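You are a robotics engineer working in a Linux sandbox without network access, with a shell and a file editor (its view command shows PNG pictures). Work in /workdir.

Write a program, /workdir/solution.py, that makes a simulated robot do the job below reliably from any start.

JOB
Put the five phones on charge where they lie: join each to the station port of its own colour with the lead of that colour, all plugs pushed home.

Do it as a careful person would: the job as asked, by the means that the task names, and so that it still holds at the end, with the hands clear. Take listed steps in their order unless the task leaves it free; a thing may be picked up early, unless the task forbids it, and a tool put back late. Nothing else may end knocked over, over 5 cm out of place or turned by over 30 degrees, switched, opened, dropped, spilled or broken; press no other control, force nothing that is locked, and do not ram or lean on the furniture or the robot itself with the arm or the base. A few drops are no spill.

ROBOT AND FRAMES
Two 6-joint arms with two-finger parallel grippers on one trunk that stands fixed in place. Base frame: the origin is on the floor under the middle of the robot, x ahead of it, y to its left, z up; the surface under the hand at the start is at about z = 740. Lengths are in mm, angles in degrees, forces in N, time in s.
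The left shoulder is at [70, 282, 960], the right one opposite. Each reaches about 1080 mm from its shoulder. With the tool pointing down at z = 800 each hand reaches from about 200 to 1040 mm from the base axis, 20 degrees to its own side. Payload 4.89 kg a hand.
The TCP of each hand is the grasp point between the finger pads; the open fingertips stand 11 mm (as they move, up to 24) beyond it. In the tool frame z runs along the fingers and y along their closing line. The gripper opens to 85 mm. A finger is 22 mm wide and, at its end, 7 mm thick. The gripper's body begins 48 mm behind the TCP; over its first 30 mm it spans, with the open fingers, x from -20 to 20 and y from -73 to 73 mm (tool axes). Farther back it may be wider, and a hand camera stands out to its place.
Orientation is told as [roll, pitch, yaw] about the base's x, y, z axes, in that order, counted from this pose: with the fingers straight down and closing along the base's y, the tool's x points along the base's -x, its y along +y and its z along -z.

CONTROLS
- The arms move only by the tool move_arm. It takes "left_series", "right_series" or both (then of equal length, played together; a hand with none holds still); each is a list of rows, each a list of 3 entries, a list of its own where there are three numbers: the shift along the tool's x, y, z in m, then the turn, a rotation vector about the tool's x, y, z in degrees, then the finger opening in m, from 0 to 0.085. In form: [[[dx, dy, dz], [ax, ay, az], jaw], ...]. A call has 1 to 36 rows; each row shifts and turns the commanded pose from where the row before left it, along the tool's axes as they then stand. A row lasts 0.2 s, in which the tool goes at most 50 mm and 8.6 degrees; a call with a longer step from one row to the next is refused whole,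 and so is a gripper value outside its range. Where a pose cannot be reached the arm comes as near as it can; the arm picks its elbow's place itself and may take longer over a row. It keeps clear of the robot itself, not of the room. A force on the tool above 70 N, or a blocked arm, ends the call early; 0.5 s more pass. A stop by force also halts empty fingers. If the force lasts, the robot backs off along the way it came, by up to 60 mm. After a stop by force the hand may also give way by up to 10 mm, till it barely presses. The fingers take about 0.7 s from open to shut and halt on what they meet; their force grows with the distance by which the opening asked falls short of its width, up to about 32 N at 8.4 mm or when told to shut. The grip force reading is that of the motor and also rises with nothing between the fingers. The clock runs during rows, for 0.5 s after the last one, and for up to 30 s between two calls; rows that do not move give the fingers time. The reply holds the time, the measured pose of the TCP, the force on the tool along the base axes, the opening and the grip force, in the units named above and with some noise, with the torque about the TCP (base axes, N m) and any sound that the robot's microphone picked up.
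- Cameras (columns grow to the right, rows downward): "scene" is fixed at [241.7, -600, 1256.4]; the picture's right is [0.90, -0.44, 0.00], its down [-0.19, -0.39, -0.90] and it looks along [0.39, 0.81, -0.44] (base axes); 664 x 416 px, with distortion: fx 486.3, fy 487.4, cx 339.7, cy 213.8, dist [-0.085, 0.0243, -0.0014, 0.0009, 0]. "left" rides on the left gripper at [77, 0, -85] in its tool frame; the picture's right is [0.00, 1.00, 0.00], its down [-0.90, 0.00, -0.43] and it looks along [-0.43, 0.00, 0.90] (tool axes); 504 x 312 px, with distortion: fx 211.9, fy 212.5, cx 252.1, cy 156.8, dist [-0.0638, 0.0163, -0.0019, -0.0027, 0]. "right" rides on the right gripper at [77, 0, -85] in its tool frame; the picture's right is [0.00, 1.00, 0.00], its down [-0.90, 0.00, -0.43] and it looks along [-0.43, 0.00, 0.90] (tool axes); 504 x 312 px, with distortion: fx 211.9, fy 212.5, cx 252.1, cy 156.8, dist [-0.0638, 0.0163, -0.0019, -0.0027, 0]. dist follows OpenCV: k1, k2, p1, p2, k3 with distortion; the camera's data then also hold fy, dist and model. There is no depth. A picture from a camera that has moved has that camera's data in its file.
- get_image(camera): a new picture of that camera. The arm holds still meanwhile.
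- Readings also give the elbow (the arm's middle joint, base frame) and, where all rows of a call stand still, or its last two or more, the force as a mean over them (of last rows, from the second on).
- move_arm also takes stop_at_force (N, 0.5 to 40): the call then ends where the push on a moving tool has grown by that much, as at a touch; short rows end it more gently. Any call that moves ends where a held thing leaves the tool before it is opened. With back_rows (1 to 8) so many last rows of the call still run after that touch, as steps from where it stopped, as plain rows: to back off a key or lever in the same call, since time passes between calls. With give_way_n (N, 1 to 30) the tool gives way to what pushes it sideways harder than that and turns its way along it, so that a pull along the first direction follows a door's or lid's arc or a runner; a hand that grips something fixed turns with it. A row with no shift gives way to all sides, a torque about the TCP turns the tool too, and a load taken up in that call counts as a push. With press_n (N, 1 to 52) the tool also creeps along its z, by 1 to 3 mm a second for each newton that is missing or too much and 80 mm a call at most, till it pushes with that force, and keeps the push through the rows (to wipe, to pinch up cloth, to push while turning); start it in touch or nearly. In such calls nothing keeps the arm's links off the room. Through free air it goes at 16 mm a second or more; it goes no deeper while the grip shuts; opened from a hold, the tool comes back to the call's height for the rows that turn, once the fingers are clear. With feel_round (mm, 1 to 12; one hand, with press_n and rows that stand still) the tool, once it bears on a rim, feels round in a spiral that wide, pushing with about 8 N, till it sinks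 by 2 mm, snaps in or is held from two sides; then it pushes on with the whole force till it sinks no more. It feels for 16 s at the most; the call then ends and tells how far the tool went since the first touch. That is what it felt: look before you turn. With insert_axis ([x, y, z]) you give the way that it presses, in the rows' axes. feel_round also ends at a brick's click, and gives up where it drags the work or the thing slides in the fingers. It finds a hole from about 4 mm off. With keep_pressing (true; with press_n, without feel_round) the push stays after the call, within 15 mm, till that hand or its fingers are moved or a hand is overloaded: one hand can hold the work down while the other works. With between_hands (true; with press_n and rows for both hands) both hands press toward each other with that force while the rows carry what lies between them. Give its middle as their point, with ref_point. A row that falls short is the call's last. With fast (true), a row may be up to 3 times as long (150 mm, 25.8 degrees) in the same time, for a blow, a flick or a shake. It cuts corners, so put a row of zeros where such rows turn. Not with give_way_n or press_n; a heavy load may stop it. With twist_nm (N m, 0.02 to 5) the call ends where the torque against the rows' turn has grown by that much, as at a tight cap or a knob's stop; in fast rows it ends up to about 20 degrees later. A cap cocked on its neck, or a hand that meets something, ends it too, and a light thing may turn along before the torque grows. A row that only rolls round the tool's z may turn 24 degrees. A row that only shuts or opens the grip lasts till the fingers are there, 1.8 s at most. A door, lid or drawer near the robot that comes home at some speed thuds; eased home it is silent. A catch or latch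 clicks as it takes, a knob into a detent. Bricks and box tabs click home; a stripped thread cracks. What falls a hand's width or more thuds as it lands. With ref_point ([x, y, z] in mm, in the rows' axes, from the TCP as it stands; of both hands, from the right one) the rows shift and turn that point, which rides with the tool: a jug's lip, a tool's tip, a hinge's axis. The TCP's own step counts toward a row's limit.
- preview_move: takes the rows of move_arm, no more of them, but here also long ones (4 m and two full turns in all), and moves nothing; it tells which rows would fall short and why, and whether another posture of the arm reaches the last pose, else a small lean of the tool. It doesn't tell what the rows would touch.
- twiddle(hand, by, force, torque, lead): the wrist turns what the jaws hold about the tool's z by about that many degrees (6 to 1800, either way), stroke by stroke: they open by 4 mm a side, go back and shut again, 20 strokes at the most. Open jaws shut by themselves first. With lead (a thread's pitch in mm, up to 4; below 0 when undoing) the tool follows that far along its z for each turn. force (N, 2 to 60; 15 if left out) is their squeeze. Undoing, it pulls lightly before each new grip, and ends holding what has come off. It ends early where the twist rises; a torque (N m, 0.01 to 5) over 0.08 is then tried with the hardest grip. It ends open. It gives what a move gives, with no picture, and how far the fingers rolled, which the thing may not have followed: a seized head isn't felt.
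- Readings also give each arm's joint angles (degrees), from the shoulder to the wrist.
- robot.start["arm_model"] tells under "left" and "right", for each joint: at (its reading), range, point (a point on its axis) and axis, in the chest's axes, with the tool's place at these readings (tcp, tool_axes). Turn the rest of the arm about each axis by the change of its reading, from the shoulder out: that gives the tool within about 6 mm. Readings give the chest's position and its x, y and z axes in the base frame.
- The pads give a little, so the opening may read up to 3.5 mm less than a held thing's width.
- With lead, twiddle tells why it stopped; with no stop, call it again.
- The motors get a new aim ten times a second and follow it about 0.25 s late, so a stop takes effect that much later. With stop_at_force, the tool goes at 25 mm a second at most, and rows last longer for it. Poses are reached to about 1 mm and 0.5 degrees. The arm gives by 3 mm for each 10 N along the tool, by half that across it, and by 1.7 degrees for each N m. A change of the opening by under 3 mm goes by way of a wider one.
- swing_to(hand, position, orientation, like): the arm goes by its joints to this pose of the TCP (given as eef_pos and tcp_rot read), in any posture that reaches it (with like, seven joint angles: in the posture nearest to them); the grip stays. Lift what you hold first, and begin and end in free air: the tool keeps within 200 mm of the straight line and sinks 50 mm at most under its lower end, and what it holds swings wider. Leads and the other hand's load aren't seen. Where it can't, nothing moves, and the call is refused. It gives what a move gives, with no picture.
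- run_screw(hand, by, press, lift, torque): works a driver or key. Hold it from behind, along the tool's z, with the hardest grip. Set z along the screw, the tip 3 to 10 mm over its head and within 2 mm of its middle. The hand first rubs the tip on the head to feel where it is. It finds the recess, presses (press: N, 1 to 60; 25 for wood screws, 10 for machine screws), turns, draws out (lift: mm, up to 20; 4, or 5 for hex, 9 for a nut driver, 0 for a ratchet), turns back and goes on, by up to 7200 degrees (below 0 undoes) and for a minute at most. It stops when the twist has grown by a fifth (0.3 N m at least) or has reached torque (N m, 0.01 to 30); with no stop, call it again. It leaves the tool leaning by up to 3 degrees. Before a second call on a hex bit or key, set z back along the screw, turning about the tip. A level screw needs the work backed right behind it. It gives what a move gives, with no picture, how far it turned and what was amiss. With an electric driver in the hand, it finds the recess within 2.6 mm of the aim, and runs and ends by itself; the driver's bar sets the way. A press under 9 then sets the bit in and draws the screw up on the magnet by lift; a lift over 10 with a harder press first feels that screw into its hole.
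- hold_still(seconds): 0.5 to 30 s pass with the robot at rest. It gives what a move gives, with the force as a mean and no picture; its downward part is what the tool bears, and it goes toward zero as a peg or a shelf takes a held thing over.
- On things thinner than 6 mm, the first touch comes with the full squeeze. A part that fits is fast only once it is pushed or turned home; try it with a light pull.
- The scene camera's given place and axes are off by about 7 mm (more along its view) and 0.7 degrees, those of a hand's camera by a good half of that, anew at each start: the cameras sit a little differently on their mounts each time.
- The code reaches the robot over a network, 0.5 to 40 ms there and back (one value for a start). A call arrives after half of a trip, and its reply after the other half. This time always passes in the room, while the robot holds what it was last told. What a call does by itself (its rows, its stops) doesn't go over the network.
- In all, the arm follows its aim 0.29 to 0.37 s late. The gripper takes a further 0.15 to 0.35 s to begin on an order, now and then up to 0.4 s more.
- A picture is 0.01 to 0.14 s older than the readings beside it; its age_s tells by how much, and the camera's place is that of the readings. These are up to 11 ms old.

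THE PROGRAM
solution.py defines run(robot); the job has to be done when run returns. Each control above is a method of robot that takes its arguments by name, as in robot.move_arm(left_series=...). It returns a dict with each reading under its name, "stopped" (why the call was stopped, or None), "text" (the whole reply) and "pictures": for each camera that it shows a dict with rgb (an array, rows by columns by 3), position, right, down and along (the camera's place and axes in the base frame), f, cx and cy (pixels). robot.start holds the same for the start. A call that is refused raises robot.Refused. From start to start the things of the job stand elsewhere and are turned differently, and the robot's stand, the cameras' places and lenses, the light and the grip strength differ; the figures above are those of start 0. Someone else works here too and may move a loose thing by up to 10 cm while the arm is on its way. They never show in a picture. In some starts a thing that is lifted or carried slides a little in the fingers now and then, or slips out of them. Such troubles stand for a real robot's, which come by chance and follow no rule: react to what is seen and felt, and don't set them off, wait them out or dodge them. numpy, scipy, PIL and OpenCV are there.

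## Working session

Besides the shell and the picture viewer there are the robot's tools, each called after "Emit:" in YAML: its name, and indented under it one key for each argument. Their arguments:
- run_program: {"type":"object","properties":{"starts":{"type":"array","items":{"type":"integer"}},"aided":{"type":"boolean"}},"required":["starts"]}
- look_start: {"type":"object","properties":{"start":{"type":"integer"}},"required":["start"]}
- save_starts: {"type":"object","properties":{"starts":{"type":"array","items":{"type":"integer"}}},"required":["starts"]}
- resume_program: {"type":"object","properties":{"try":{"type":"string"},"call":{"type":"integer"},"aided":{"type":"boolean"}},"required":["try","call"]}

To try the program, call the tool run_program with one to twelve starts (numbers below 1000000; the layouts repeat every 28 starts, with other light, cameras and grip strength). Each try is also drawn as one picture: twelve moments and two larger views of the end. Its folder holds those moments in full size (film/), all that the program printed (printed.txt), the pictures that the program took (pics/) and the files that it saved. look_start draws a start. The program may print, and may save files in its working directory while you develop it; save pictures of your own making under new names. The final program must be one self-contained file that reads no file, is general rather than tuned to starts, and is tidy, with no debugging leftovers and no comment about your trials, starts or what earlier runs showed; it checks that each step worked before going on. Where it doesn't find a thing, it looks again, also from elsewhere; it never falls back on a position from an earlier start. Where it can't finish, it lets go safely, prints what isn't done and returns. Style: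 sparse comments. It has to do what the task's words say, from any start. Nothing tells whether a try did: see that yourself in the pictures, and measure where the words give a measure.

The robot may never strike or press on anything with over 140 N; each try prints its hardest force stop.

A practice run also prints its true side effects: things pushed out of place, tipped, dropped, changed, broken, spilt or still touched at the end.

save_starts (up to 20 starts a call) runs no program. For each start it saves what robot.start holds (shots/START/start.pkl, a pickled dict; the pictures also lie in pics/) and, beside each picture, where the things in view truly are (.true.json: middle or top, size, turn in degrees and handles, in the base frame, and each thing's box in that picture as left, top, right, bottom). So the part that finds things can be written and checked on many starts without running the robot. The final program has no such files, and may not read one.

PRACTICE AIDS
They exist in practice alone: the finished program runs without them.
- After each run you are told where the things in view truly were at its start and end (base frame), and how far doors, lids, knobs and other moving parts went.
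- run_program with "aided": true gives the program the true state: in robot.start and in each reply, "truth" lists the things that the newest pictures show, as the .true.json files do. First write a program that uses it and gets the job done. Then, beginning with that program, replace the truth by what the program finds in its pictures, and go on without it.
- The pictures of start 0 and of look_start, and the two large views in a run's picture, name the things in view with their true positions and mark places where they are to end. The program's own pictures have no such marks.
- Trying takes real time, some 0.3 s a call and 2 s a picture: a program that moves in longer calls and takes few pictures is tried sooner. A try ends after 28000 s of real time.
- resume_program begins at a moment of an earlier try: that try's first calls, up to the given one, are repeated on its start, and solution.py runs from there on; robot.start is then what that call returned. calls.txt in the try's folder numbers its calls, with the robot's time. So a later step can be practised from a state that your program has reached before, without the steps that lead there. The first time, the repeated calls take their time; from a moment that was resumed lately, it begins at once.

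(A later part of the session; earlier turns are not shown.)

```bash
cd /workdir; cat src/a_head.py src/dbg.py src/b_plug.py
```

```text
"""Puts five phones on charge: each lead goes from the station port to the phone of its colour."""
import cv2
import numpy as np
from scipy import ndimage
from scipy.optimize import least_squares
from scipy.spatial.transform import Rotation

HANDS = ("left", "right")
HUES = {"red": (-2, 13), "orange": (25.5, 12), "yellow": (50, 13), "green": (141, 24), "blue": (222, 18)}
TABLE_Z = 740.0
UP = np.array([0.0, 0.0, 1.0])

# The station, in mm: colour plates with their slots, and the phones on top.
PLATE_SIZE = (38.0, 30.5)
PHONE_WIDTH, PHONE_THICKNESS, PHONE_OVERHANG = 76.0, 14.0, 10.0
SLOT_RISE = {"wide": 32.0, "small": 69.0}
SLOT_SIZE = {"wide": (15.3, 7.7), "small": (11.7, 5.5)}


def turn(axes, degrees):
    return Rotation.from_euler(axes, degrees, degrees=True).as_matrix()


def tool_axes(yaw=0.0, lean=0.0, roll=0.0):
    """Fingers down, leaning forward by lean and sideways by roll, then turned by yaw."""
    return turn("yxz", [-lean, roll, yaw]) @ np.diag([-1.0, 1.0, -1.0])


def wrap(degrees):
    return (degrees + 180.0) % 360.0 - 180.0


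def norm(vector):
    return float(np.linalg.norm(vector))


class Camera:
    """What is learnt about a hand camera: its white point and the error of its mount."""

    def __init__(self):
        self.white = None
        self.mount = np.zeros(6)


class View:
    """One picture with its geometry and a soft mask for each colour."""

    def __init__(self, picture, camera):
        self.picture, self.camera = picture, camera
        self.rgb = np.asarray(picture["rgb"], np.float32)
        left, _, right = np.linalg.svd(np.array([picture[k] for k in ("right", "down", "along")], float).T)
        self.given_axes = left @ right
        self.given_origin = np.array(picture["position"], float)
        self.masks = {}
        self.hsv = None
        self.remount(camera.mount)

    def remount(self, mount):
        self.origin = self.given_origin + self.given_axes @ mount[:3]
        self.axes = self.given_axes @ Rotation.from_rotvec(np.radians(mount[3:6])).as_matrix()

    def project(self, points):
        p = self.picture
        local = (np.asarray(points, float) - self.origin) @ self.axes
        depth = np.maximum(local[..., 2], 1.0)
        x, y = np.clip(local[..., 0] / depth, -3, 3), np.clip(local[..., 1] / depth, -3, 3)
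        k1, k2, p1, p2, k3 = p.get("dist", np.zeros(5))
        r = x * x + y * y
        u = x * k + 2 * p1 * x * y + p2 * (r + 2 * x * x)
        v = y * k + p1 * (r + 2 * y * y) + 2 * p2 * x * y
        return np.stack([u * p["f"] + p["cx"], v * p.get("fy", p["f"]) + p["cy"]], -1)

    def ray(self, pixel):
        p = self.picture
        matrix = np.array([[p["f"], 0, p["cx"]], [0, p.get("fy", p["f"]), p["cy"]], [0, 0, 1.0]])
        flat = cv2.undistortPoints(np.array([[pixel]], float), matrix, np.array(p.get("dist", np.zeros(5)), float))
        way = self.axes @ np.append(flat[0, 0], 1.0)
        return way / norm(way)

    def at_height(self, pixel, z):
        way = self.ray(pixel)
        return self.origin + way * (z - self.origin[2]) / way[2]

    def shows(self, points, margin=4):
        uv = self.project(points)
        height, width = self.rgb.shape[:2]
        return ((uv >= margin) & (uv <= np.array([width, height]) - 1 - margin)).all(-1)

    def sample(self, image, points, border=0.0):
        uv = self.project(points).astype(np.float32)
        return cv2.remap(image, uv[..., 0], uv[..., 1], cv2.INTER_LINEAR, borderValue=border)

    def balanced(self):
        if self.hsv is None:
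            self.hsv = cv2.cvtColor((self.rgb / self.camera.white).astype(np.float32), cv2.COLOR_RGB2HSV)
        return self.hsv

    def mask(self, colour):
        if colour not in self.masks:
            hue, saturation, value = cv2.split(self.balanced())
            middle, spread = HUES[colour]
            gate = np.clip((spread + 2 - np.abs(wrap(hue - middle))) / 4, 0, 1)
            strength = saturation * value / np.maximum(value, 55.0)
            self.masks[colour] = (gate * np.clip((strength - 0.14) / 0.36, 0, 1)).astype(np.float32)
        return self.masks[colour]

    def chroma(self, colour):
        """How much of the colour each pixel holds; unlike the mask, it blends evenly across edges."""
        tint = cv2.cvtColor(np.float32([[[HUES[colour][0] % 360, 1, 1]]]), cv2.COLOR_HSV2RGB)[0, 0]
        return (self.rgb @ ((tint - tint.mean()) / self.camera.white)).astype(np.float32)

    def footprint(self, point, way):
        """Millimetres along way that one pixel covers at point."""
        return 1.0 / max(norm(self.project(point + way) - self.project(point)), 1e-3)


def plane_grid(middle, across, up, half, step):
    a, b = (np.arange(-round(h / step), round(h / step) + 1) * step for h in half)
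    return middle + a[None, :, None] * across + b[:, None, None] * up


def box_image(size, half, step, radius=0.0):
    a, b = (np.abs(np.arange(-round(h / step), round(h / step) + 1) * step) for h in half)
    da, db = a[None] - size[0] / 2 + radius, b[:, None] - size[1] / 2 + radius
    distance = np.hypot(np.maximum(da, 0), np.maximum(db, 0)) + np.minimum(np.maximum(da, db), 0) - radius
    return np.clip(0.5 - distance / step, 0, 1).astype(np.float32)


def measure_white(view):
    """The table's colour, scaled to unit brightness; it stands for white in all colour tests."""
    points = plane_grid(np.array([560.0, view.origin[1] / 2, TABLE_Z]), np.eye(3)[0], np.eye(3)[1], (110, 200), 5)
    colour = np.median(view.sample(view.rgb, points)[view.shows(points)], axis=0)
    return colour / colour.mean()


def find_plates(views):
    """Rough places of the colour plates: the upright plane on which most of them look right."""
    step, half = 2.0, (PLATE_SIZE[0] / 2 + 8, PLATE_SIZE[1] / 2 + 6)
    inside = box_image(PLATE_SIZE, half, step)
    template = inside / inside.sum() - (1 - inside) / (1 - inside).sum()
    best_total, best = 0.0, {}
    for x in np.arange(560.0, 1040.0, 4.0):
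        grid = plane_grid(np.array([x, 100.0, TABLE_Z + SLOT_RISE["wide"]]), np.eye(3)[1], UP, (600, half[1]), step)
        found = {}
        for view in views:
            uv = view.project(grid).astype(np.float32)
            for colour in HUES:
                strip = cv2.remap(view.mask(colour), uv[..., 0], uv[..., 1], cv2.INTER_LINEAR)
                scores = cv2.matchTemplate(strip, template, cv2.TM_CCORR)[0]
                k = int(scores.argmax())
                if scores[k] > found.get(colour, (0.45,))[0]:
                    found[colour] = (scores[k], grid[template.shape[0] // 2, k + template.shape[1] // 2])
        total = sum(score for score, _ in found.values())
        if total > best_total:
            best_total, best = total, {colour: place for colour, (_, place) in found.items()}
    return best


def find_slot(view, colour, kind, guess, across, search):
    """The pixel of a slot's middle, sought within search (sideways, upright) of guess, or None."""
    step = 0.25
    if kind == "wide":
        half = (PLATE_SIZE[0] / 2 + 3, PLATE_SIZE[1] / 2 + 3)
        template = box_image(PLATE_SIZE, half, step, 4.0) - box_image(SLOT_SIZE[kind], half, step)
    else:
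        half = (SLOT_SIZE[kind][0] / 2 + 7, SLOT_SIZE[kind][1] / 2 + 2.5)
        template = 1 - box_image(SLOT_SIZE[kind], half, step)
    blur = np.array([view.footprint(guess, UP), view.footprint(guess, across)])
    if blur.max() > (3.0 if kind == "wide" else 1.9):
        return None
    template = ndimage.gaussian_filter(template, 0.7 * blur / step, mode="nearest")
    grid = plane_grid(guess, across, UP, np.add(half, search), step)
    scores = cv2.matchTemplate(view.sample(view.chroma(colour), grid), template, cv2.TM_CCOEFF_NORMED)
    row, column = np.unravel_index(np.argmax(scores), scores.shape)
    if not (0 < row < scores.shape[0] - 1 and 0 < column < scores.shape[1] - 1):
        return None
    if scores[row, column] < (0.85 if kind == "wide" else 0.8):
        return None
    point = grid[row + template.shape[0] // 2, column + template.shape[1] // 2].copy()
    for way, (a, b, c) in ((UP, scores[row - 1:row + 2, column]), (across, scores[row, column - 1:column + 2])):
        point += way * step * 0.5 * (a - c) / min(a - 2 * b + c, -1e-9)
    if not view.shows(np.array([point - across * half[0], point + across * half[0]]), 2).all():
        return None
    return view.project(point)


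def adjust(camera, sightings, guesses):
    """Solves for the camera's mount error and the slots' places from (view, key, pixel) sightings."""
    keys = sorted({key for _, key, _ in sightings})
    views = {view: [(keys.index(k), pixel) for v, k, pixel in sightings if v is view] for view, _, _ in sightings}
    start = np.array([guesses[key] for key in keys])
    heights = np.array([TABLE_Z + SLOT_RISE[kind] for _, kind in keys])

    def errors(values):
        points = values[6:].reshape(-1, 3)
        parts = [values[:6] / np.array([4, 4, 4, 0.5, 0.5, 0.5]), (points - start).ravel() / 40,
                 (points[:, 2] - heights) / 0.25]
        for view, seen in views.items():
            view.remount(values[:6])
            parts.append((view.project(points[[k for k, _ in seen]]) - [pixel for _, pixel in seen]).ravel() / 0.15)
        return np.concatenate(parts)

    fit = least_squares(errors, np.append(camera.mount, start), loss="soft_l1", f_scale=2.0)
    camera.mount = fit.x[:6]
    misfit = errors(fit.x)[-2 * len(sightings):] * 0.15
    return dict(zip(keys, fit.x[6:].reshape(-1, 3))), float(np.sqrt(np.mean(misfit ** 2)))


import pickle, time
np.set_printoptions(precision=2, suppress=True, linewidth=170)
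SHOTS = []
def log(*a): print(*a)
KNOWN = ('clock', 'left_', 'right_', 'chest', 'left joints', 'right joints', 'stopped')
def extra(reply): return ' | '.join(l for l in reply['text'].split('\n') if not l.startswith(KNOWN))
def record(arm, picture):
    SHOTS.append(dict(side=arm.side, picture=picture, position=arm.position, axes=arm.axes, width=arm.width, mount=arm.camera.mount.copy(), white=arm.camera.white, clock=arm.reply['clock']))
    log('  shot', len(SHOTS) - 1, arm.side)
def dump(**k):
    pickle.dump(dict(shots=SHOTS, **k), open('shots.pkl', 'wb'))


class Shape:
    """A plug about the middle of its body: x to the nose, y across, z through its thickness."""

    def __init__(self, length, width, thickness, nose, nose_width, nose_thickness):
        self.length, self.width, self.thickness, self.nose = length, width, thickness, nose
        self.tip = length / 2 + nose
        signs = np.array([[a, b, c] for a in (-1, 1) for b in (-1, 1) for c in (-1, 1)], float)
        core = signs * (np.array([length, width, thickness]) / 2 - 1.3)
        bulges = np.vstack([np.eye(3), (1 - np.eye(3)) * 0.707]) * 1.3
        self.body = (core[:, None] + signs[:, None] * bulges).reshape(-1, 3)
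        self.metal = signs * [nose / 2, nose_width / 2, nose_thickness / 2] + [self.tip - nose / 2, 0, 0]
        ring = np.array([[0, np.cos(a), np.sin(a)] for a in np.arange(10) * np.pi / 5])
        self.collar = np.vstack([ring * 2.5 - [length / 2, 0, 0], ring * 2.4 - [length / 2 + 10, 0, 0]])
        self.tail = np.vstack([ring * 3.5 - [length / 2 + 10, 0, 0], ring * 9 - [length / 2 + 22, 0, 0]])


SHAPES = {"wide": Shape(25.0, 15.6, 8.3, 9.5, 12.0, 4.5), "small": Shape(21.0, 12.0, 8.3, 7.0, 8.4, 2.6)}
COLOUR_BLEED = 0.4


class Plug:
    def __init__(self, colour, kind, middle, axes, misfit=0.0):
        self.colour, self.kind, self.shape = colour, kind, SHAPES[kind]
        self.middle, self.axes, self.misfit = np.array(middle, float), axes, misfit

    @property
    def heading(self):
        return float(np.degrees(np.arctan2(self.axes[1, 0], self.axes[0, 0])))

    @property
    def pitch(self):
        return float(np.degrees(np.arcsin(np.clip(self.axes[2, 0], -1, 1))))

    @property
    def roll(self):
        return float(wrap(2 * np.degrees(np.arctan2(self.axes[2, 1], self.axes[2, 2]))) / 2)

    def points(self, local):
        return self.middle + np.asarray(local, float) @ self.axes.T

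    def shifted(self, change):
        """The plug moved along and turned about its own axes."""
        axes = self.axes @ Rotation.from_rotvec(np.radians(change[3:6])).as_matrix()
        return Plug(self.colour, self.kind, self.points(change[:3]), axes)
    def __repr__(self):  #DBG
        return f"<{self.colour} {self.kind} {self.middle.round(1)} h{self.heading:.1f} p{self.pitch:.1f} r{self.roll:.1f} m{self.misfit:.3f}>"  #DBG


def outline_distance(corners, pixels):
    """Signed distance of pixels from the convex outline of the projected corners."""
    hull = corners[cv2.convexHull(corners.astype(np.float32), returnPoints=False)[:, 0]]
    edges = np.roll(hull, -1, 0) - hull
    normals = edges[:, ::-1] * [1, -1] / np.maximum(np.linalg.norm(edges, axis=1, keepdims=True), 1e-9)
    return (pixels @ normals.T - (hull * normals).sum(1)).max(1)


def silhouette(view, plug, pixels):
    shape = plug.shape
    distance = np.minimum(*(outline_distance(view.project(plug.points(part)), pixels)
                            for part in (shape.body, shape.collar)))
    if (view.origin - plug.middle) @ plug.axes[:, 0] > shape.length / 2:
        distance = np.maximum(distance, -outline_distance(view.project(plug.points(shape.metal)), pixels))
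    return distance


def evidence(view, plug, reach):
    """The pixels round a plug that tell of its outline, with their mask values and weights."""
    shape = plug.shape
    uv = view.project(plug.points(np.vstack([shape.body, shape.collar])))
    pad = reach * view.picture["f"] / norm(plug.middle - view.origin) + 1.5
    low = np.maximum(uv.min(0) - pad, 0).astype(int)
    high = np.minimum(uv.max(0) + pad + 1, view.rgb.shape[1::-1]).astype(int)
    if (high - low < 4).any():
        return None
    stride = 1 + int((high - low).max() // 70)
    rows, columns = (a.ravel() for a in np.mgrid[low[1]:high[1]:stride, low[0]:high[0]:stride])
    pixels = np.stack([columns, rows], -1).astype(float)
    distance = silhouette(view, plug, pixels)
    keep = (distance < pad) & ((outline_distance(view.project(plug.points(shape.tail)), pixels) > 0) | (distance < 0))
    rows, columns = rows[keep], columns[keep]
    others = sum(view.mask(colour)[rows, columns] for colour in HUES if colour != plug.colour)
    return pixels[keep], view.mask(plug.colour)[rows, columns], np.clip(1 - 1.5 * others, 0.25, 1)


def fit_plug(views, guess, freedom, softness=(1.2, 0.5)):
    """Fits the plug's outline to the views. freedom: how far each of its six coordinates may stray."""
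    freedom = np.array(freedom, float)
    free = np.flatnonzero(freedom)
    values, plug = np.zeros(len(free) + 1), guess

    def posed(values):
        change = np.zeros(6)
        change[free] = values[:-1]
        return guess.shifted(change)

    for soft in softness:
        data = [(view, found) for view in views for found in [evidence(view, plug, 3 * soft + 1)] if found]
        if not data:
            return None

        def errors(values):
            trial = posed(values)
            parts = [values / np.append(freedom[free], 0.15) * 0.5]
            for view, (pixels, seen, weights) in data:
                distance = silhouette(view, trial, pixels) - COLOUR_BLEED - values[-1]
                parts.append((0.5 - 0.5 * np.tanh(distance / (2 * soft * 0.7)) - seen) * weights)
            return np.concatenate(parts)

        def slopes(values):
            here = errors(values)
            return np.stack([(errors(values + step) - here) / 0.02 for step in np.eye(len(values)) * 0.02], 1)

        values = least_squares(errors, values, slopes, loss="soft_l1", f_scale=0.3, max_nfev=14, ftol=1e-4).x
        plug = posed(values)
    area = sum((silhouette(view, plug, found[0]) < 0).sum() for view, found in data)
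    plug.misfit = float((errors(values)[len(values):] ** 2).sum() / max(area, 1))
    return plug


def lying(colour, kind, place, heading):
    return Plug(colour, kind, [place[0], place[1], TABLE_Z + SHAPES[kind].thickness / 2], turn("z", heading))


FLAT = (10, 10, 0, 0, 0, 30)
LOOSE = (5, 5, 1.5, 5, 3, 15)


def find_plugs(view, colour, middle, half, hidden):
    """For each thick spot of this colour on the table round middle, the best fit of either kind of plug."""
    grid = plane_grid(np.array([middle[0], middle[1], TABLE_Z + 5]), np.eye(3)[0], np.eye(3)[1], half, 1.0)
    mask = view.sample(view.mask(colour), grid) > 0.45
    mask[mask] = ~hidden(view, grid[mask])
    depth = cv2.distanceTransform(mask.astype(np.uint8), cv2.DIST_L2, 5)
    labels, count = ndimage.label(depth >= 4.2)
    spots = []
    for label in range(1, count + 1):
        core = labels == label
        if core.sum() < 14 or depth[core].max() > 16:
            continue
        place = np.average(grid[core], 0, depth[core] - 4)
        fits, ring = {}, np.arange(0, 360, 20.0)
        best = ring[np.argmin([rough_score(view, lying(colour, "small", place, heading)) for heading in ring])]
        for kind in SHAPES:
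            tried = [fit_plug([view], lying(colour, kind, place, best + back), FLAT) for back in (0, 180)]
            tried = [plug for plug in tried if plug is not None and view.shows(plug.points(plug.shape.body), 1).all()]
            if tried:
                fits[kind] = min(tried, key=lambda plug: plug.misfit)
        spots.append(fits)
    return spots


def assign_kinds(spots, kinds):
    """Which spot is which of the loose plugs."""
    fits = sorted((plug for spot in spots for kind, plug in spot.items() if kind in kinds), key=lambda plug: plug.misfit)
    chosen = {}
    for plug in fits:
        if plug.misfit < 0.16 and plug.kind not in chosen and all(norm(plug.middle - p.middle) > 9 for p in chosen.values()):
            chosen[plug.kind] = plug
    return chosen


def rough_score(view, plug):
    found = evidence(view, plug, 3.0)
    if found is None:
        return 9.0
    inside = silhouette(view, plug, found[0]) < 0
    return float(((inside - found[1]) ** 2 * found[2]).sum() / max(inside.sum(), 1))
```

```bash
cd /workdir; cat src/c_arm.py src/d_survey.py src/e_grasp.py
```

```text
CAMERA_PLACE, CAMERA_WAY = np.array([77.0, 0.0, -85.0]), np.array([-0.43, 0.0, 0.903])


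def fingertip_reach(opening):
    return float(np.interp(opening, [0, 15, 30, 50, 70, 85], [24.0, 24.0, 23.5, 21.0, 16.5, 11.0]))


def gripper_points(opening):
    """Points on the outside of fingers, links, palm and camera, in the tool frame."""
    half, tip = opening / 2, fingertip_reach(opening)
    points = []
    for rise in np.arange(0.0, 112.0, 4.0):
        depth = np.interp(rise, [35, 40, 56, 61, 96, 100], [11, 13.5, 13.5, 19.5, 19.5, 38])
        side = np.interp(rise, [0, 6, 9, 34, 40, 87, 100], [half + 7, half + 7, half + 11, half + 11, half + 20, 61 + half / 4, 55])
        points += [[x, sign * y, tip - rise] for x in (-depth, 0, depth) for sign in (-1, 1)
                   for y in np.linspace(half, side, 2 + int((side - half) // 8))]
    points += [[x, y, -77] for x in (-55, -42, 60, 80, 102) for y in (-18, 0, 18)]
    return np.array(points)


class Arm:
    """One hand, moved by poses in the base frame (mm)."""

    def __init__(self, robot, side):
        self.robot, self.side, self.camera = robot, side, Camera()
        self.snaps = self.pops = 0
        self.read(robot.start)
        self.jaw = 85.0
        self.aim, self.aim_axes, self.doubt = self.position, self.axes, 0.1

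    def read(self, reply):
        self.reply, self.stopped = reply, reply.get("stopped")
        self.position = np.array(reply[self.side + "_eef_pos"], float)
        self.axes = turn("xyz", reply[self.side + "_tcp_rot"]) @ tool_axes()
        self.force = np.array(reply.get(self.side + "_mean force") or reply[self.side + "_force"], float)
        self.width = float(reply[self.side + "_width"])
        heard = " ".join(line for line in reply["text"].splitlines() if line.startswith("heard"))
        self.snaps += heard.count("snap")
        self.pops += heard.count("pop")

    def play(self, rows, **options):
        """Runs rows and keeps track of the commanded pose, from which the next rows count."""
        self.read(self.robot.move_arm(**{self.side + "_series": rows}, **options))
        log("  %s %d rows %s -> %s %s F%s w%.1f t%.1f %s %s" % (self.side[0], len(rows), {k: v for k, v in options.items() if k != "insert_axis"} or "", self.position, self.reply[self.side + "_tcp_rot"], self.force, self.width, self.reply["clock"], (self.stopped or "")[:75], extra(self.reply)))  #DBG
        if self.stopped or "press_n" in options or "give_way_n" in options:
            self.aim, self.aim_axes, self.doubt = self.position, self.axes, 3.0
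            return
        for shift, twist, _ in rows:
            self.aim = self.aim + self.aim_axes @ shift * 1000
            self.aim_axes = self.aim_axes @ Rotation.from_rotvec(twist, degrees=True).as_matrix()
        if norm(self.position - self.aim) > 8:
            self.doubt = 9.0
        elif norm(self.force) > 2.5:
            return
        gain = self.doubt / (self.doubt + 1)
        self.aim = self.aim + gain * (self.position - self.aim)
        error = Rotation.from_matrix(self.aim_axes.T @ self.axes).as_rotvec()
        self.aim_axes = self.aim_axes @ Rotation.from_rotvec(gain * error).as_matrix()
        self.doubt = gain + 0.02

    def still(self, count):
        return [[[0.0] * 3, [0.0] * 3, self.jaw / 1000] for _ in range(count)]

    def rows_through(self, poses, step):
        rows, place, axes = [], self.aim, self.aim_axes
        for goal, goal_axes in poses:
            goal_axes = axes if goal_axes is None else goal_axes
            twist = Rotation.from_matrix(axes.T @ goal_axes).as_rotvec(degrees=True)
            count = int(np.ceil(max(norm(goal - place) / step, norm(twist) / min(8.0, 0.4 * step + 2), 1e-6)))
            for k in range(count):
                now = axes @ Rotation.from_rotvec(twist * k / count, degrees=True).as_matrix()
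                rows.append([(now.T @ (goal - place) / count / 1000).tolist(), (twist / count).tolist(), self.jaw / 1000])
            place, axes = goal, goal_axes
        return rows

    def follow(self, poses, jaw=None, step=40.0, rest=0, **options):
        """Goes through (position, axes) poses in straight lines; says whether nothing stopped it."""
        if jaw is not None:
            self.jaw = float(jaw)
        rows = self.rows_through([(np.array(p, float), a) for p, a in poses], step) + self.still(rest)
        for k in range(0, len(rows), 36):
            self.play(rows[k:k + 36], **options)
            if self.stopped:
                return False
        return True

    def move(self, position, axes=None, **options):
        return self.follow([(position, axes)], **options)

    def grip(self, jaw, rest=3):
        self.jaw = float(jaw)
        self.play(self.still(rest))

    def press(self, way, newtons, seconds, **options):
        way = (self.aim_axes.T @ way).tolist()
        self.play(self.still(round(seconds / 0.2)), press_n=newtons, insert_axis=way, **options)

    def look(self):
        picture = self.robot.get_image(camera=self.side)["pictures"][self.side]
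        record(self, picture)  #DBG
        return View(picture, self.camera)


def viewpoint(target, distance, yaw=0.0, lean=0.0, roll=0.0):
    """The hand's pose from which its camera looks straight at target."""
    axes = tool_axes(yaw, lean, roll)
    return target - axes @ (CAMERA_WAY * distance + CAMERA_PLACE), axes


class Station:
    """The ten slots by (colour, kind of plug), and the room that the station takes."""

    def __init__(self, slots):
        self.slots, self.seated = dict(slots), set()
        ports = np.array([place for (_, kind), place in slots.items() if kind == "wide"])
        self.middle = ports.mean(0)
        slope = np.polyfit(ports[:, 1], ports[:, 0], 1)[0] if len(ports) > 1 else 0.0
        self.heading = -float(np.degrees(np.arctan(slope)))
        self.axes = turn("z", self.heading)
        self.inward, self.across = self.axes[:, 0], self.axes[:, 1]

    def local(self, points):
        return (points - self.middle) @ self.axes

    def standing_out(self, key):
        """How far a phone lies out from the stop behind it."""
        return max(0.0, -PHONE_OVERHANG - self.local(self.slots[key])[0]) if key[1] == "small" else 0.0

    def seated_plug(self, key):
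        return Plug(*key, self.slots[key] - self.inward * SHAPES[key[1]].length / 2, self.axes)

    def boxes(self):
        sides = [self.local(place)[1] for place in self.slots.values()]
        top = SLOT_RISE["small"] - SLOT_RISE["wide"] - PHONE_THICKNESS / 2
        boxes = [([0, min(sides) - 45, -50], [200, max(sides) + 70, top])]
        for key, place in self.slots.items():
            x, y, z = self.local(place)
            if key[1] == "small":
                for back, half in ((0, PHONE_WIDTH / 2 - 5), (4, PHONE_WIDTH / 2)):
                    boxes.append(([x + back, y - half, top], [200, y + half, top + PHONE_THICKNESS]))
            if key in self.seated:
                shape = SHAPES[key[1]]
                boxes.append(([x - shape.length - 1, y - shape.width / 2, z - 4.5], [x, y + shape.width / 2, z + 4.5]))
                boxes.append(([x - shape.length - 14, y - 3, z - 3], [x, y + 3, z + 3]))
        return np.array(boxes, float)

    def clearance(self, points):
        boxes, local = self.boxes(), self.local(points).reshape(-1, 1, 3)
        outside = np.maximum(boxes[:, 0] - local, local - boxes[:, 1])
        return float((np.linalg.norm(np.maximum(outside, 0), axis=-1) + np.minimum(outside.max(-1), 0)).min())

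    def hides(self, view, points):
        """Which points the station, a phone or a seated plug covers in this view."""
        start = self.local(view.origin)
        ways = self.local(points) - start
        ways = np.where(np.abs(ways) < 1e-6, 1e-6, ways).astype(np.float32)
        hidden = np.zeros(points.shape[:-1], bool)
        for low, high in (self.boxes() + [[-2.5], [2.5]] - start).astype(np.float32):
            first, second = low / ways, high / ways
            enter, leave = np.minimum(first, second).max(-1), np.maximum(first, second).min(-1)
            hidden |= (enter < leave) & (enter < 1) & (leave > 0)
        return hidden


def sight_slots(views, guesses, across, search):
    sightings = []
    for view in views:
        view.remount(view.camera.mount)
        for key, guess in guesses.items():
            pixel = find_slot(view, *key, guess, across, search) if view.shows(guess) else None
            if pixel is not None:
                sightings.append((view, key, pixel))
    return sightings


def find_phone(views, colour, middle, across):
    """The place of a phone's slot, sought along the row of phones through middle."""
    grid = plane_grid(middle, across, UP, (420, 20), 1.0)
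    found = []
    for view in views:
        band = view.sample(view.mask(colour), grid)
        scores = cv2.matchTemplate(band, np.full((11, 67), 1 / 737, np.float32), cv2.TM_CCORR)
        row, column = np.unravel_index(np.argmax(scores), scores.shape)
        if scores[row, column] > 0.6:
            pixel = find_slot(view, colour, "small", grid[row + 5, column + 33], across, (24, 7))
            if pixel is not None:
                found.append(view.at_height(pixel, middle[2]))
    return np.median(found, axis=0) if found else None


def survey(arm, plates, span):
    """Pictures this span of the station from several sides; gives the slots' places and trues the camera."""
    x, z = np.mean(list(plates.values()), axis=0)[[0, 2]]
    stops = [(0, -25, 28, 0), (0.05, 0, 44, 0), (0.4, 0, 30, 30), (0.5, 0, 8, 0), (0.6, 0, 30, -30),
             (0.95, 0, 44, 0), (1, 25, 28, 0)]
    views = []
    for share, yaw, lean, roll in stops if arm.side == "right" else stops[::-1]:
        target = np.array([x, span[0] + share * (span[1] - span[0]), z + 28])
        arm.move(*viewpoint(target, 205, yaw, lean, roll), rest=1)
        views.append(arm.look())
    across = np.eye(3)[1]
    guesses = {(colour, "wide"): place for colour, place in plates.items()}
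    sightings = sight_slots(views, guesses, across, (14, 10))
    if len(sightings) < 8:
        return {}
    found, _ = adjust(arm.camera, sightings, guesses)
    guesses.update(found)
    for view in views:
        view.remount(arm.camera.mount)
    ends = np.mean(list(found.values()), axis=0) + [-PHONE_OVERHANG, 0, SLOT_RISE["small"] - SLOT_RISE["wide"]]
    for colour in HUES:
        place = find_phone(views, colour, ends, across)
        if place is not None:
            guesses[colour, "small"] = place
    sightings = sight_slots(views, guesses, across, (4, 4))
    found, error = adjust(arm.camera, sightings, guesses)
    counts = {key: sum(k == key for _, k, _ in sightings) for key in found}
    log(arm.side, "mount", arm.camera.mount, "rms %.3f" % error)  #DBG
    for key in found: log("    slot", key, found[key], counts[key])  #DBG
    return {key: (place, counts[key]) for key, place in found.items() if counts[key] >= 2 and error < 0.5}


FINGER_HALF, FINGER_THICKNESS, FINGER_REACH = 11.0, 7.0, 24.0
GRIP_BEHIND = {"wide": 8.0, "small": 3.5}
GRIP_LEANS = {"wide": (10, 15), "small": (4, 10, 15)}


class Grasp:
    """A way to take a plug: lean of the tool, how far the fingers stay behind the body's front, room beside it."""

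    def __init__(self, plug, lean, behind, room, reverse=False, fit_to_insert=False):
        self.plug, self.options = plug, (lean, behind, room, reverse, fit_to_insert)
        self.fit_to_insert = fit_to_insert
        roll = np.radians(plug.roll)
        self.span = plug.shape.width * abs(np.cos(roll)) + plug.shape.thickness * abs(np.sin(roll))
        self.opening = self.span + 2 * room
        self.axes = tool_axes(plug.heading + 180 * reverse, lean)
        self.flat = turn("z", plug.heading)
        corners = np.array([[x, 0, FINGER_REACH] for x in (-FINGER_HALF, FINGER_HALF)]) @ self.axes.T
        ahead = corners @ self.flat[:, 0]
        front = plug.shape.length / 2 * np.cos(np.radians(plug.pitch)) - behind
        self.stretch = (front - np.ptp(ahead), front)
        self.position = plug.middle + self.flat[:, 0] * (front - ahead.max())
        self.position[2] = max(TABLE_Z + 0.8, plug.middle[2] - 7) - corners[:, 2].min()

    def renewed(self, plug):
        return Grasp(plug, *self.options)

    def above(self, distance):
        return self.position - self.axes[:, 2] * distance

    def clearance(self, station):
        points = gripper_points(self.opening) @ self.axes.T
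        return min(station.clearance(self.above(distance) + points) for distance in (0, 12, 24, 36))

    def clutter(self, view, station):
        """Area (mm2) of lead that lies where the fingers go down and shut, in a view from straight above."""
        plug = self.plug
        along = np.arange(self.stretch[0] - 1.5, self.stretch[1] + 1.5, 0.5)
        side = np.arange(-self.opening / 2 - FINGER_THICKNESS - 0.5, self.opening / 2 + FINGER_THICKNESS + 0.6, 0.5)
        grid = plug.middle + along[:, None, None] * self.flat[:, 0] + side[None, :, None] * self.flat[:, 1]
        foreign = sum(view.sample(view.mask(colour), grid) for colour in HUES if colour != plug.colour)
        own = view.sample(view.mask(plug.colour), grid) * (np.abs(side) > self.span / 2 + 2.5)
        return float((((foreign + own) > 0.6) & ~station.hides(view, grid)).sum() * 0.25)


def lies_flat(plug):
    rise = plug.middle[2] - TABLE_Z - plug.shape.thickness / 2
    return abs(rise) < 1.2 and abs(plug.pitch) < 3.0 and abs(plug.roll) < 15


def insertion_clearance(station, key, lean):
    plug = station.seated_plug(key)
    plug.middle = plug.middle + station.inward * station.standing_out(key)
    grasp = Grasp(plug, lean, GRIP_BEHIND[key[1]], 3.0)
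    points = grasp.position + UP * 3.5 + gripper_points(grasp.opening) @ grasp.axes.T
    return station.clearance(points[points[:, 2] > plug.middle[2] + 12]) + station.standing_out(key)


def plan_grasp(plug, view, station):
    """The best grasp and the clutter in its way. One that is not fit to insert only serves to lay the plug better."""
    key, choices = (plug.colour, plug.kind), []
    turned = abs(wrap(plug.heading - station.heading))
    if lies_flat(plug) and turned < 150:
        for lean in GRIP_LEANS[plug.kind]:
            cramped = max(0.0, 1.5 - insertion_clearance(station, key, lean))
            for room in (4.5, 2.5):
                for more in (0, 3):
                    grasp = Grasp(plug, lean, GRIP_BEHIND[plug.kind] + more, room, fit_to_insert=True)
                    choices.append((0.1 * lean + 0.3 * more + (room < 4) + min(2 * cramped, 6), grasp))
    for reverse in (False, True):
        if abs(wrap(plug.heading + 180 * reverse)) < 135:
            for lean in (0, 15, 30, 42, -15):
                for behind in (2, -8, 10, 16, plug.shape.length + 1):
                    for room in (4.5, 2.5):
                        cost = 14 + 0.1 * abs(lean) + 0.35 * abs(behind - 2) + (room < 4) + 2 * reverse
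                        choices.append((cost, Grasp(plug, lean, behind, room, reverse)))
    best = (np.inf, None, 0.0)
    for cost, grasp in sorted(choices, key=lambda choice: choice[0]):
        if cost >= best[0]:
            break
        clutter = grasp.clutter(view, station)
        if cost + 1.5 * clutter < best[0] and grasp.clearance(station) > 2.0:
            best = (cost + 1.5 * clutter, grasp, clutter)
    return best[1:]


def edge_rows(view, plug):
    """Where the held plug's rear and front edges show, in mm along it from where they should."""
    shape, chroma = plug.shape, view.chroma(plug.colour)
    shifts = np.arange(-4.0, 4.01, 0.1)
    down = 1 if plug.axes[2, 2] < 0 else -1
    rear = [[-shape.length / 2, sign * y, down * (shape.thickness / 2 - 0.6)]
            for sign in (-1, 1) for y in np.linspace(4.0, shape.width / 2 - 1.3, 3)]
    front = [[shape.length / 2, y, -down * (shape.thickness / 2 - 0.6)] for y in np.linspace(-2.8, 2.8, 6)]
    found = []
    for marks, sign in ((rear, 1), (front, -1)):
        grid = plug.points(marks)[None] + shifts[:, None, None] * plug.axes[:, 0]
        profile = view.sample(chroma, grid).mean(1)
        slope = sign * ndimage.gaussian_filter1d(profile, 5, order=1, mode="nearest")
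        found.append(shifts[slope.argmax()] if slope.max() > 0.3 else np.nan)
    return np.array(found)


class Hold:
    """A plug's pose in the tool frame."""

    def __init__(self, arm, plug):
        self.arm, self.key = arm, (plug.colour, plug.kind)
        self.middle, self.axes = arm.axes.T @ (plug.middle - arm.position), arm.axes.T @ plug.axes
        self.edges = None

    def plug(self):
        return Plug(*self.key, self.arm.position + self.arm.axes @ self.middle, self.arm.axes @ self.axes)

    def tool_pose(self, middle, axes):
        """The hand's pose that puts the plug's middle and axes there."""
        tool = axes @ self.axes.T
        return middle - tool @ self.middle, tool
```

```bash
cd /workdir; cat src/f_job.py; cat build.py shots.py mont.py
```

```text
class Job:
    def __init__(self, robot):
        self.robot = robot
        self.arms = {side: Arm(robot, side) for side in HANDS}
        self.parked = set()
        self.station = None
        self.last_seen = {}

    # Moving about

    def park(self, arm):
        if arm.side not in self.parked:
            sign = 1 if arm.side == "left" else -1
            arm.follow([(self.risen(arm, 210), None), ([500, sign * 400, TABLE_Z + 290], tool_axes())], jaw=85, step=48)
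            self.parked.add(arm.side)

    def risen(self, arm, height):
        return arm.aim + UP * max(0.0, TABLE_Z + height - arm.aim[2])

    def use(self, side):
        for other in self.arms.values():
            if other.side != side:
                self.park(other)
        self.parked.discard(side)
        return self.arms[side]

    def arm_for(self, *places):
        """The arm that has less far to reach; the one at work keeps a small preference."""
        def reach(side):
            shoulder = np.array([60.0, 420.0 if side == "left" else -420.0])
            return max(norm(place[:2] - shoulder) for place in places) + 25 * (side in self.parked)
        return self.use(min(HANDS, key=reach))

    def fly(self, arm, position, axes, jaw=None, rest=1):
        """Goes to a pose, keeping the fingers above phones and leads on the way."""
        height = TABLE_Z + 125
        poses = [(position, axes)]
        if position[2] < height:
            poses.insert(0, (np.array([position[0], position[1], height]), axes))
        if arm.aim[2] < height - 3:
            poses.insert(0, (self.risen(arm, 125), None))
        return arm.follow(poses, jaw=jaw, step=45, rest=rest) and norm(arm.position - position) < 6

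    def look_down(self, arm, place, height):
        axes = tool_axes(self.station.heading, -10)
        self.fly(arm, np.array([place[0], place[1], TABLE_Z + height]) - axes @ CAMERA_PLACE, axes, jaw=85)
        return arm.look()

    # Finding things

    def find_station(self):
        for arm in self.arms.values():
            arm.camera.white = measure_white(View(self.robot.start["pictures"][arm.side], arm.camera))
        plates, views = {}, []
        for x, y, z, lean in ((580, 220, 960, 32), (520, 320, 1000, 25), (640, 160, 930, 38)):
            for side, sign in zip(HANDS, (1, -1)):
                self.arms[side].move([x, 60 + sign * y, z], tool_axes(0, lean), rest=1)
                views.append(self.arms[side].look())
            plates = find_plates(views)
            if len(plates) == len(HUES):
                break
        log("plates", plates)  #DBG
        if not plates:
            return False
        low, high = (pick(place[1] for place in plates.values()) for pick in (min, max))
        divide = float(np.clip(30.0, low + 150, high - 150))
        found = {}
        for shift in (0, 35):
            for side, span in (("left", (divide, high + 30)), ("right", (low, divide))):
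                for key, (place, count) in survey(self.use(side), plates, np.add(span, shift)).items():
                    found.setdefault(key, []).append((place, count ** 2))
            if len(found) == 2 * len(HUES):
                break
        slots = {key: np.average([p for p, _ in seen], 0, [w for _, w in seen]) for key, seen in found.items()}
        if sum(kind == "wide" for _, kind in slots) < 2:
            return False
        self.station = Station(slots)
        for view in views:
            view.remount(view.camera.mount)
        self.note_plugs(views)
        return True

    def note_plugs(self, views):
        """Rough places of the leads' ends, as a first place to look."""
        middle = self.station.middle - self.station.inward * 150
        grid = plane_grid(middle + UP * (TABLE_Z + 5 - middle[2]), self.station.inward, self.station.across, (150, 400), 2.0)
        free = ~self.station.hides(views[0], grid)
        for colour in HUES:
            blur = ndimage.gaussian_filter(np.max([view.sample(view.mask(colour), grid) for view in views], 0) * free, 3)
            place = grid[np.unravel_index(blur.argmax(), blur.shape)]
            for kind in SHAPES:
                self.last_seen[colour, kind] = place if blur.max() > 0.3 else None
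        log("seen", self.last_seen)  #DBG

    def refind_phone(self, key):
        station, slot = self.station, self.station.slots[key]
        for yaw, lean in ((0, 32), (20, 24), (-20, 24)):
            arm = self.arm_for(slot)
            self.fly(arm, *viewpoint(slot - UP * 12, 190, station.heading + yaw, lean), jaw=85)
            view = arm.look()
            pixel = find_slot(view, *key, slot, station.across, (5, 5))
            place = view.at_height(pixel, slot[2]) if pixel is not None else find_phone([view], key[0], slot, station.across)
            log("phone", key, slot, place)  #DBG
            if place is not None:
                change = station.local(place) - station.local(slot)
                if abs(change[0]) > 1.2 or abs(change[1]) > 0.5:
                    station.slots[key] = place
                return True
        return False

    def spot(self, view, key):
        """The loose plug in this view, if it is there; notes where its lead's other end lies."""
        colour, station = key[0], self.station
        height = view.origin[2] - TABLE_Z
        plugs = find_plugs(view, colour, view.origin + station.inward * 0.1 * height, (0.6 * height, 1.1 * height), station.hides)
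        log("plugs", plugs)  #DBG
        wanted = [kind for kind in SHAPES if (colour, kind) not in station.seated]
        chosen = assign_kinds(plugs, wanted)
        for kind, plug in chosen.items():
            self.last_seen[colour, kind] = plug.middle
        return chosen.get(key[1])

    def locate(self, key):
        """Gives the arm, the plug and a view of it from straight above, or None."""
        station, slot = self.station, self.station.slots[key]
        between = (station.slots.get((key[0], "wide"), slot) + station.slots.get((key[0], "small"), slot)) / 2
        stops = [(between - station.inward * back + station.across * side, 300)
                 for back, side in ((110, 0), (60, -150), (60, 150), (230, 0), (150, -300), (150, 300))]
        if self.last_seen.get(key) is not None:
            stops.insert(0, (self.last_seen[key], 205))
        for _ in range(10):
            if not stops:
                break
            place, height = stops.pop(0)
            place = place - station.inward * max(0.0, station.local(place)[0] + 25)
            arm = self.arm_for(place, slot)
            view = self.look_down(arm, place, height)
            plug = self.spot(view, key)
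            if plug is None:
                continue
            if height < 250 and norm((plug.middle - place)[:2]) < 45:
                return arm, plug, view
            stops.insert(0, (plug.middle, 205))
        return None

    # Handling plugs

    def take(self, arm, grasp, overhead):
        """Looks again from close by and takes the plug. Gives the hold and whether it is fit to insert, or None."""
        station, plug = self.station, grasp.plug
        if not self.fly(arm, grasp.above(36), grasp.axes, jaw=60):
            return None
        view = arm.look()
        alone = fit_plug([view], plug, (6, 6, 0, 0, 0, 15))
        plug = fit_plug([overhead, view], plug, LOOSE)
        log("close", alone, plug)  #DBG
        if plug is None or plug.misfit > 0.12:
            return None
        level = lies_flat(plug)
        if level:
            plug = fit_plug([overhead, view], lying(plug.colour, plug.kind, plug.middle, plug.heading), FLAT, (0.5,))
        grasp = grasp.renewed(plug)
        if grasp.clearance(station) < 1.0:
            return None
        arm.move(grasp.above(22), grasp.axes, jaw=grasp.opening, step=8, rest=2)
        arm.move(grasp.position, grasp.axes, step=6, stop_at_force=4)
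        if arm.stopped:
            arm.move(arm.aim + UP * 0.4)
        short = arm.position[2] - grasp.position[2]
        if short > 5.0:
            return self.let_go(arm, arm.jaw)
        if 0.7 < short < 1.8 and not arm.stopped:
            arm.move(arm.aim - UP * 0.8, step=6, stop_at_force=4)
        arm.grip(0, 3)
        log("gripped %.1f short %.1f" % (arm.width, arm.position[2] - grasp.position[2]))  #DBG
        if not 2.0 < arm.width < plug.shape.width + 2.5:
            return self.let_go(arm, max(grasp.opening, arm.width + 4))
        # The pads square the plug up; its height, pitch and lengthwise place stay as they lay.
        side = arm.axes[:, 1] * np.sign(arm.axes[:, 1] @ grasp.flat[:, 1])
        ahead = plug.axes[:, 0] - side * (plug.axes[:, 0] @ side)
        ahead /= norm(ahead)
        middle = plug.middle - side * ((plug.middle - arm.position) @ side)
        held = Plug(plug.colour, plug.kind, middle, np.stack([ahead, side, np.cross(ahead, side)], 1))
        sound = grasp.fit_to_insert and level and abs(arm.width - plug.shape.width - 0.6) < 1.6 and short < 2.2
        if sound:
            view = arm.look()
            seen = fit_plug([view], held, (3, 1, 0, 0, 0, 0), (0.8, 0.5))
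            offset = (seen.middle - held.middle) @ held.axes
            log("in hand", offset, seen.misfit, edge_rows(view, held))  #DBG
            sound = abs(offset[0]) < 2.5 and abs(offset[1]) < 1.5
            held = held.shifted([0, offset[1], 0, 0, 0, 0])
        hold = Hold(arm, held)
        if sound:
            hold.edges = edge_rows(view, held)
        return hold, sound

    def let_go(self, arm, opening, rise=45):
        arm.grip(opening, 2)
        arm.move(arm.aim - arm.aim_axes[:, 2] * rise, step=12)

    def free_place(self, plug, view):
        """A bare spot of table in front of the station, near the plug."""
        station = self.station
        here = station.local(plug.middle)
        grid = plane_grid(station.middle + station.axes @ [-120, here[1], TABLE_Z + 3 - station.middle[2]],
                          station.inward, station.across, (90, 130), 2.0)
        leads = sum(view.sample(view.mask(colour), grid, 0.2) * (0.25 if colour == plug.colour else 1) for colour in HUES)
        clutter = cv2.blur(leads.astype(np.float32), (27, 25))
        local, away = station.local(grid), np.linalg.norm((grid - plug.middle)[..., :2], axis=-1)
        cost = 1500 * clutter + 0.3 * away + 0.3 * np.abs(local[..., 0] + 95) + 3 * np.maximum(local[..., 0] + 70, 0)
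        for key in station.seated:
            if key[0] == plug.colour:
                cost += 3 * np.maximum(np.linalg.norm(grid - station.slots[key], axis=-1) - 170, 0)
        return grid[np.unravel_index(cost.argmin(), cost.shape)]

    def lay_down(self, hold, place, heading=None):
        """Carries the held plug to place and lays it flat, pointing at the station if the wrist allows."""
        arm, plug, station = hold.arm, hold.plug(), self.station
        yaw = np.degrees(np.arctan2(-arm.axes[0, 1], arm.axes[1, 1]))
        change = np.clip(yaw + wrap(station.heading - plug.heading), -100, 100) - yaw
        axes = turn("z", change) @ arm.axes
        rest = lying(*hold.key, place, 0).middle
        position = rest - axes @ hold.middle
        lowest = (gripper_points(arm.width) @ axes.T)[:, 2].min()
        position[2] = max(position[2], TABLE_Z + 0.8 - lowest)
        lift = max(arm.aim[2], position[2] + 25) - position[2]
        out = arm.aim - arm.aim_axes[:, 2] * max(0.0, position[2] + lift - arm.aim[2])
        back = out - station.inward * max(0.0, (out - position) @ station.inward)
        arm.follow([(out, None), (back, None), (position + UP * lift, axes), (position + UP * 10, axes)], step=20)
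        arm.move(position, step=5, stop_at_force=3)
        self.let_go(arm, plug.shape.width + 10)
        self.last_seen[hold.key] = rest

    def carry(self, hold):
        """Brings the plug's nose in front of its slot, over whatever is plugged in already."""
        arm, station, key = hold.arm, self.station, hold.key
        slot, tip = station.slots[key], SHAPES[key[1]].tip
        start, goal = station.local(hold.plug().middle), station.local(slot) - [tip + 6, 0, 0]
        low, high = sorted([start[1], goal[1]])
        height = max(goal[2], start[2] + 30)
        for colour in HUES:
            ends = [station.local(station.slots[k]) for k in station.seated if k[0] == colour != key[0]]
            if ends and min(end[1] for end in ends) < high + 45 and max(end[1] for end in ends) > low - 45:
                height = max(height, max(end[2] for end in ends) + 22)
        lane = min(start[0], -tip - 50 - (25 if high - low > 90 else 0))

        def pose(x, y, z):
            return hold.tool_pose(station.middle + station.axes @ [x, y, z], station.axes)

        first = arm.aim - arm.aim_axes[:, 2] * 15
        second = first + UP * (height - start[2] - 15) + station.inward * (lane - start[0])
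        near = goal[0] - 8 - (PHONE_OVERHANG if key[1] == "wide" and height > goal[2] + 15 else 0)
        poses = [(first, None), (second, None), pose(lane, goal[1], height), pose(near, goal[1], height), pose(near, goal[1], goal[2])]
        arm.follow(poses, step=22)
        return arm.move(*pose(*goal), step=4, rest=2)

    def still_in_hand(self, hold):
        arm = hold.arm
        if arm.width < SHAPES[hold.key[1]].width - 2:
            return False
        change = edge_rows(arm.look(), hold.plug()) - hold.edges
        log("edges", hold.edges, "change", change)  #DBG
        return bool(abs(change[1]) <= 0.9 and not abs(change[0]) > 1.5)

    def insert(self, hold):
        """Pushes the plug home. A light first push tells whether the nose has found the slot."""
        arm, station, key = hold.arm, self.station, hold.key
        shape, inward = SHAPES[key[1]], station.inward
        mouth = station.slots[key] + inward * station.standing_out(key)

        def nose():
            return (hold.plug().points([shape.tip, 0, 0]) - mouth) @ station.axes

        def push(newtons, seconds):
            for _ in range(4):
                before = nose()[0]
                arm.press(inward, newtons, seconds)
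                log("    nose", nose())  #DBG
                if -arm.force @ inward > 0.75 * newtons or nose()[0] - before < 0.4 or nose()[0] > shape.nose + 2.5:
                    break

        for side, up in ((0, 0), (0, 1.3), (0, -1.3), (1.3, 0), (-1.3, 0)):
            ready = station.slots[key] + station.axes @ [-shape.tip - 2.0, side, up]
            position, axes = hold.tool_pose(ready, station.axes)
            arm.move(position, axes, step=4, rest=1)
            for _ in range(2):
                miss = (arm.position - position) @ station.axes * [0, 1, 1]
                if norm(miss) < 0.6:
                    break
                arm.move(arm.aim - station.axes @ miss * 0.8, step=4, rest=1)
            snaps = arm.snaps
            push(7, 1.2)
            if nose()[0] > 1.6:
                push(15, 1.6)
                if arm.snaps == snaps:
                    push(19, 1.2)
                if arm.snaps > snaps:
                    station.slots[key] = mouth
                    return True
            arm.move(arm.aim - inward * (max(nose()[0], 0) + 9), step=3, rest=1)
            if not self.still_in_hand(hold):
                break
        return False

    def release(self, hold):
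        arm = hold.arm
        arm.move(arm.aim - self.station.inward * 0.3, rest=1)
        self.let_go(arm, SHAPES[hold.key[1]].width + 8)

    def plug_in(self, key, patient):
        """One attempt at one plug: 'seated', 'cluttered' (only if patient), 'lost' or 'again'."""
        station = self.station
        found = self.locate(key)
        if found is None:
            return "lost"
        arm, plug, view = found
        grasp, clutter = plan_grasp(plug, view, station)
        log("grasp", plug, grasp and grasp.options, clutter)  #DBG
        if grasp is None or (patient and clutter > 4):
            return "cluttered"
        taken = self.take(arm, grasp, view)
        if taken is None:
            return "again"
        hold, sound = taken
        if not sound:
            self.lay_down(hold, self.free_place(plug, view))
            return "again"
        self.carry(hold)
        if self.still_in_hand(hold) and self.insert(hold):
            self.release(hold)
            station.seated.add(key)
            return "seated"
        arm.move(arm.aim - station.inward * 25, step=10)
        self.lay_down(hold, self.free_place(hold.plug(), view))
        return "again"

    def order(self):
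        """Short leads first, so that the long ones come to lie over them; the station's end before the phone's."""
        slots = self.station.slots
        colours = [c for c in HUES if (c, "wide") in slots and (c, "small") in slots]
        colours.sort(key=lambda c: (round(abs(slots[c, "wide"][1] - slots[c, "small"][1]) / 100), slots[c, "wide"][1]))
        keys = [(colour, kind) for colour in colours for kind in ("wide", "small")]
        return sorted(keys, key=lambda key: self.station.standing_out(key) < 4)

    def plug_all(self):
        station, attempts = self.station, {}
        order, waiting = self.order(), set()
        while True:
            pending = [key for key in order if key not in station.seated and attempts.get(key, 0) < 8]
            if not pending:
                return
            fresh = [key for key in pending if key not in waiting]
            key = (fresh or pending)[0]
            log("=== ", key, attempts.get(key, 0), "t %.0f" % max(a.reply["clock"] for a in self.arms.values()))  #DBG
            if key[1] == "small":
                self.refind_phone(key)
            outcome = self.plug_in(key, patient=bool(fresh) and len(pending) > 1)
            log("--- ", key, outcome)  #DBG
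            if outcome == "seated":
                waiting.clear()
            elif outcome != "again":
                waiting.add(key)
            if outcome != "cluttered" or not fresh:
                attempts[key] = attempts.get(key, 0) + (3 if outcome == "lost" else 1)

    def finish(self):
        for arm in self.arms.values():
            self.park(arm)


def run(robot):
    job = Job(robot)
    try:
        if job.find_station():
            job.plug_all()
        job.finish()
    finally:
        dump()  #DBG
    seated = job.station.seated if job.station else set()
    missing = [f"{kind} {colour} plug" for colour in HUES for kind in SHAPES if (colour, kind) not in seated]
    print("Not plugged in: " + ", ".join(missing) if missing else "All five phones are on charge.")
import sys
parts=['a_head','dbg','b_plug','c_arm','d_survey']+sys.argv[1:]
open('solution.py','w').write(''.join(open(f'src/{p}.py').read() for p in parts))
import pickle,sys,cv2,numpy as np
from mont import mont
def shots(run): return pickle.load(open(f'runs/{run}/shots.pkl','rb'))['shots']
def sm(run,idx,out='v/a.png',cols=3,scale=1.3,crop=None):
    S=shots(run); ims=[]
    for i in idx:
        im=np.ascontiguousarray(S[i]['picture']['rgb'][...,::-1])
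        if crop: im=im[crop[1]:crop[3],crop[0]:crop[2]]
        im=cv2.resize(im,None,fx=scale,fy=scale,interpolation=cv2.INTER_CUBIC); cv2.putText(im,str(i),(5,18),0,0.6,(0,0,255),2); ims.append(im)
    mont(ims,out,cols,1)
if __name__=='__main__':
    a=sys.argv; crop=eval(a[5]) if len(a)>5 else None
    sm(a[1],eval(a[2]),'v/a.png',int(a[3]),float(a[4]),crop)
import sys,cv2,numpy as np,glob
def mont(files,out,cols=2,scale=2,crop=None):
    ims=[]
    for f in files:
        im=cv2.imread(f) if isinstance(f,str) else f
        if crop: im=im[crop[1]:crop[3],crop[0]:crop[2]]
        im=cv2.resize(im,None,fx=scale,fy=scale,interpolation=cv2.INTER_CUBIC)
        if isinstance(f,str): cv2.putText(im,f.split('/')[-1],(5,18),0,0.6,(0,0,255),2)
        ims.append(im)
    h=max(i.shape[0] for i in ims); w=max(i.shape[1] for i in ims)
    ims=[np.pad(i,((0,h-i.shape[0]),(0,w-i.shape[1]),(0,0))) for i in ims]
    while len(ims)%cols: ims.append(np.zeros_like(ims[0]))
    cv2.imwrite(out,np.vstack([np.hstack(ims[i:i+cols]) for i in range(0,len(ims),cols)]))
if __name__=='__main__':
    mont(sys.argv[4:],sys.argv[1],int(sys.argv[2]),float(sys.argv[3]))
```

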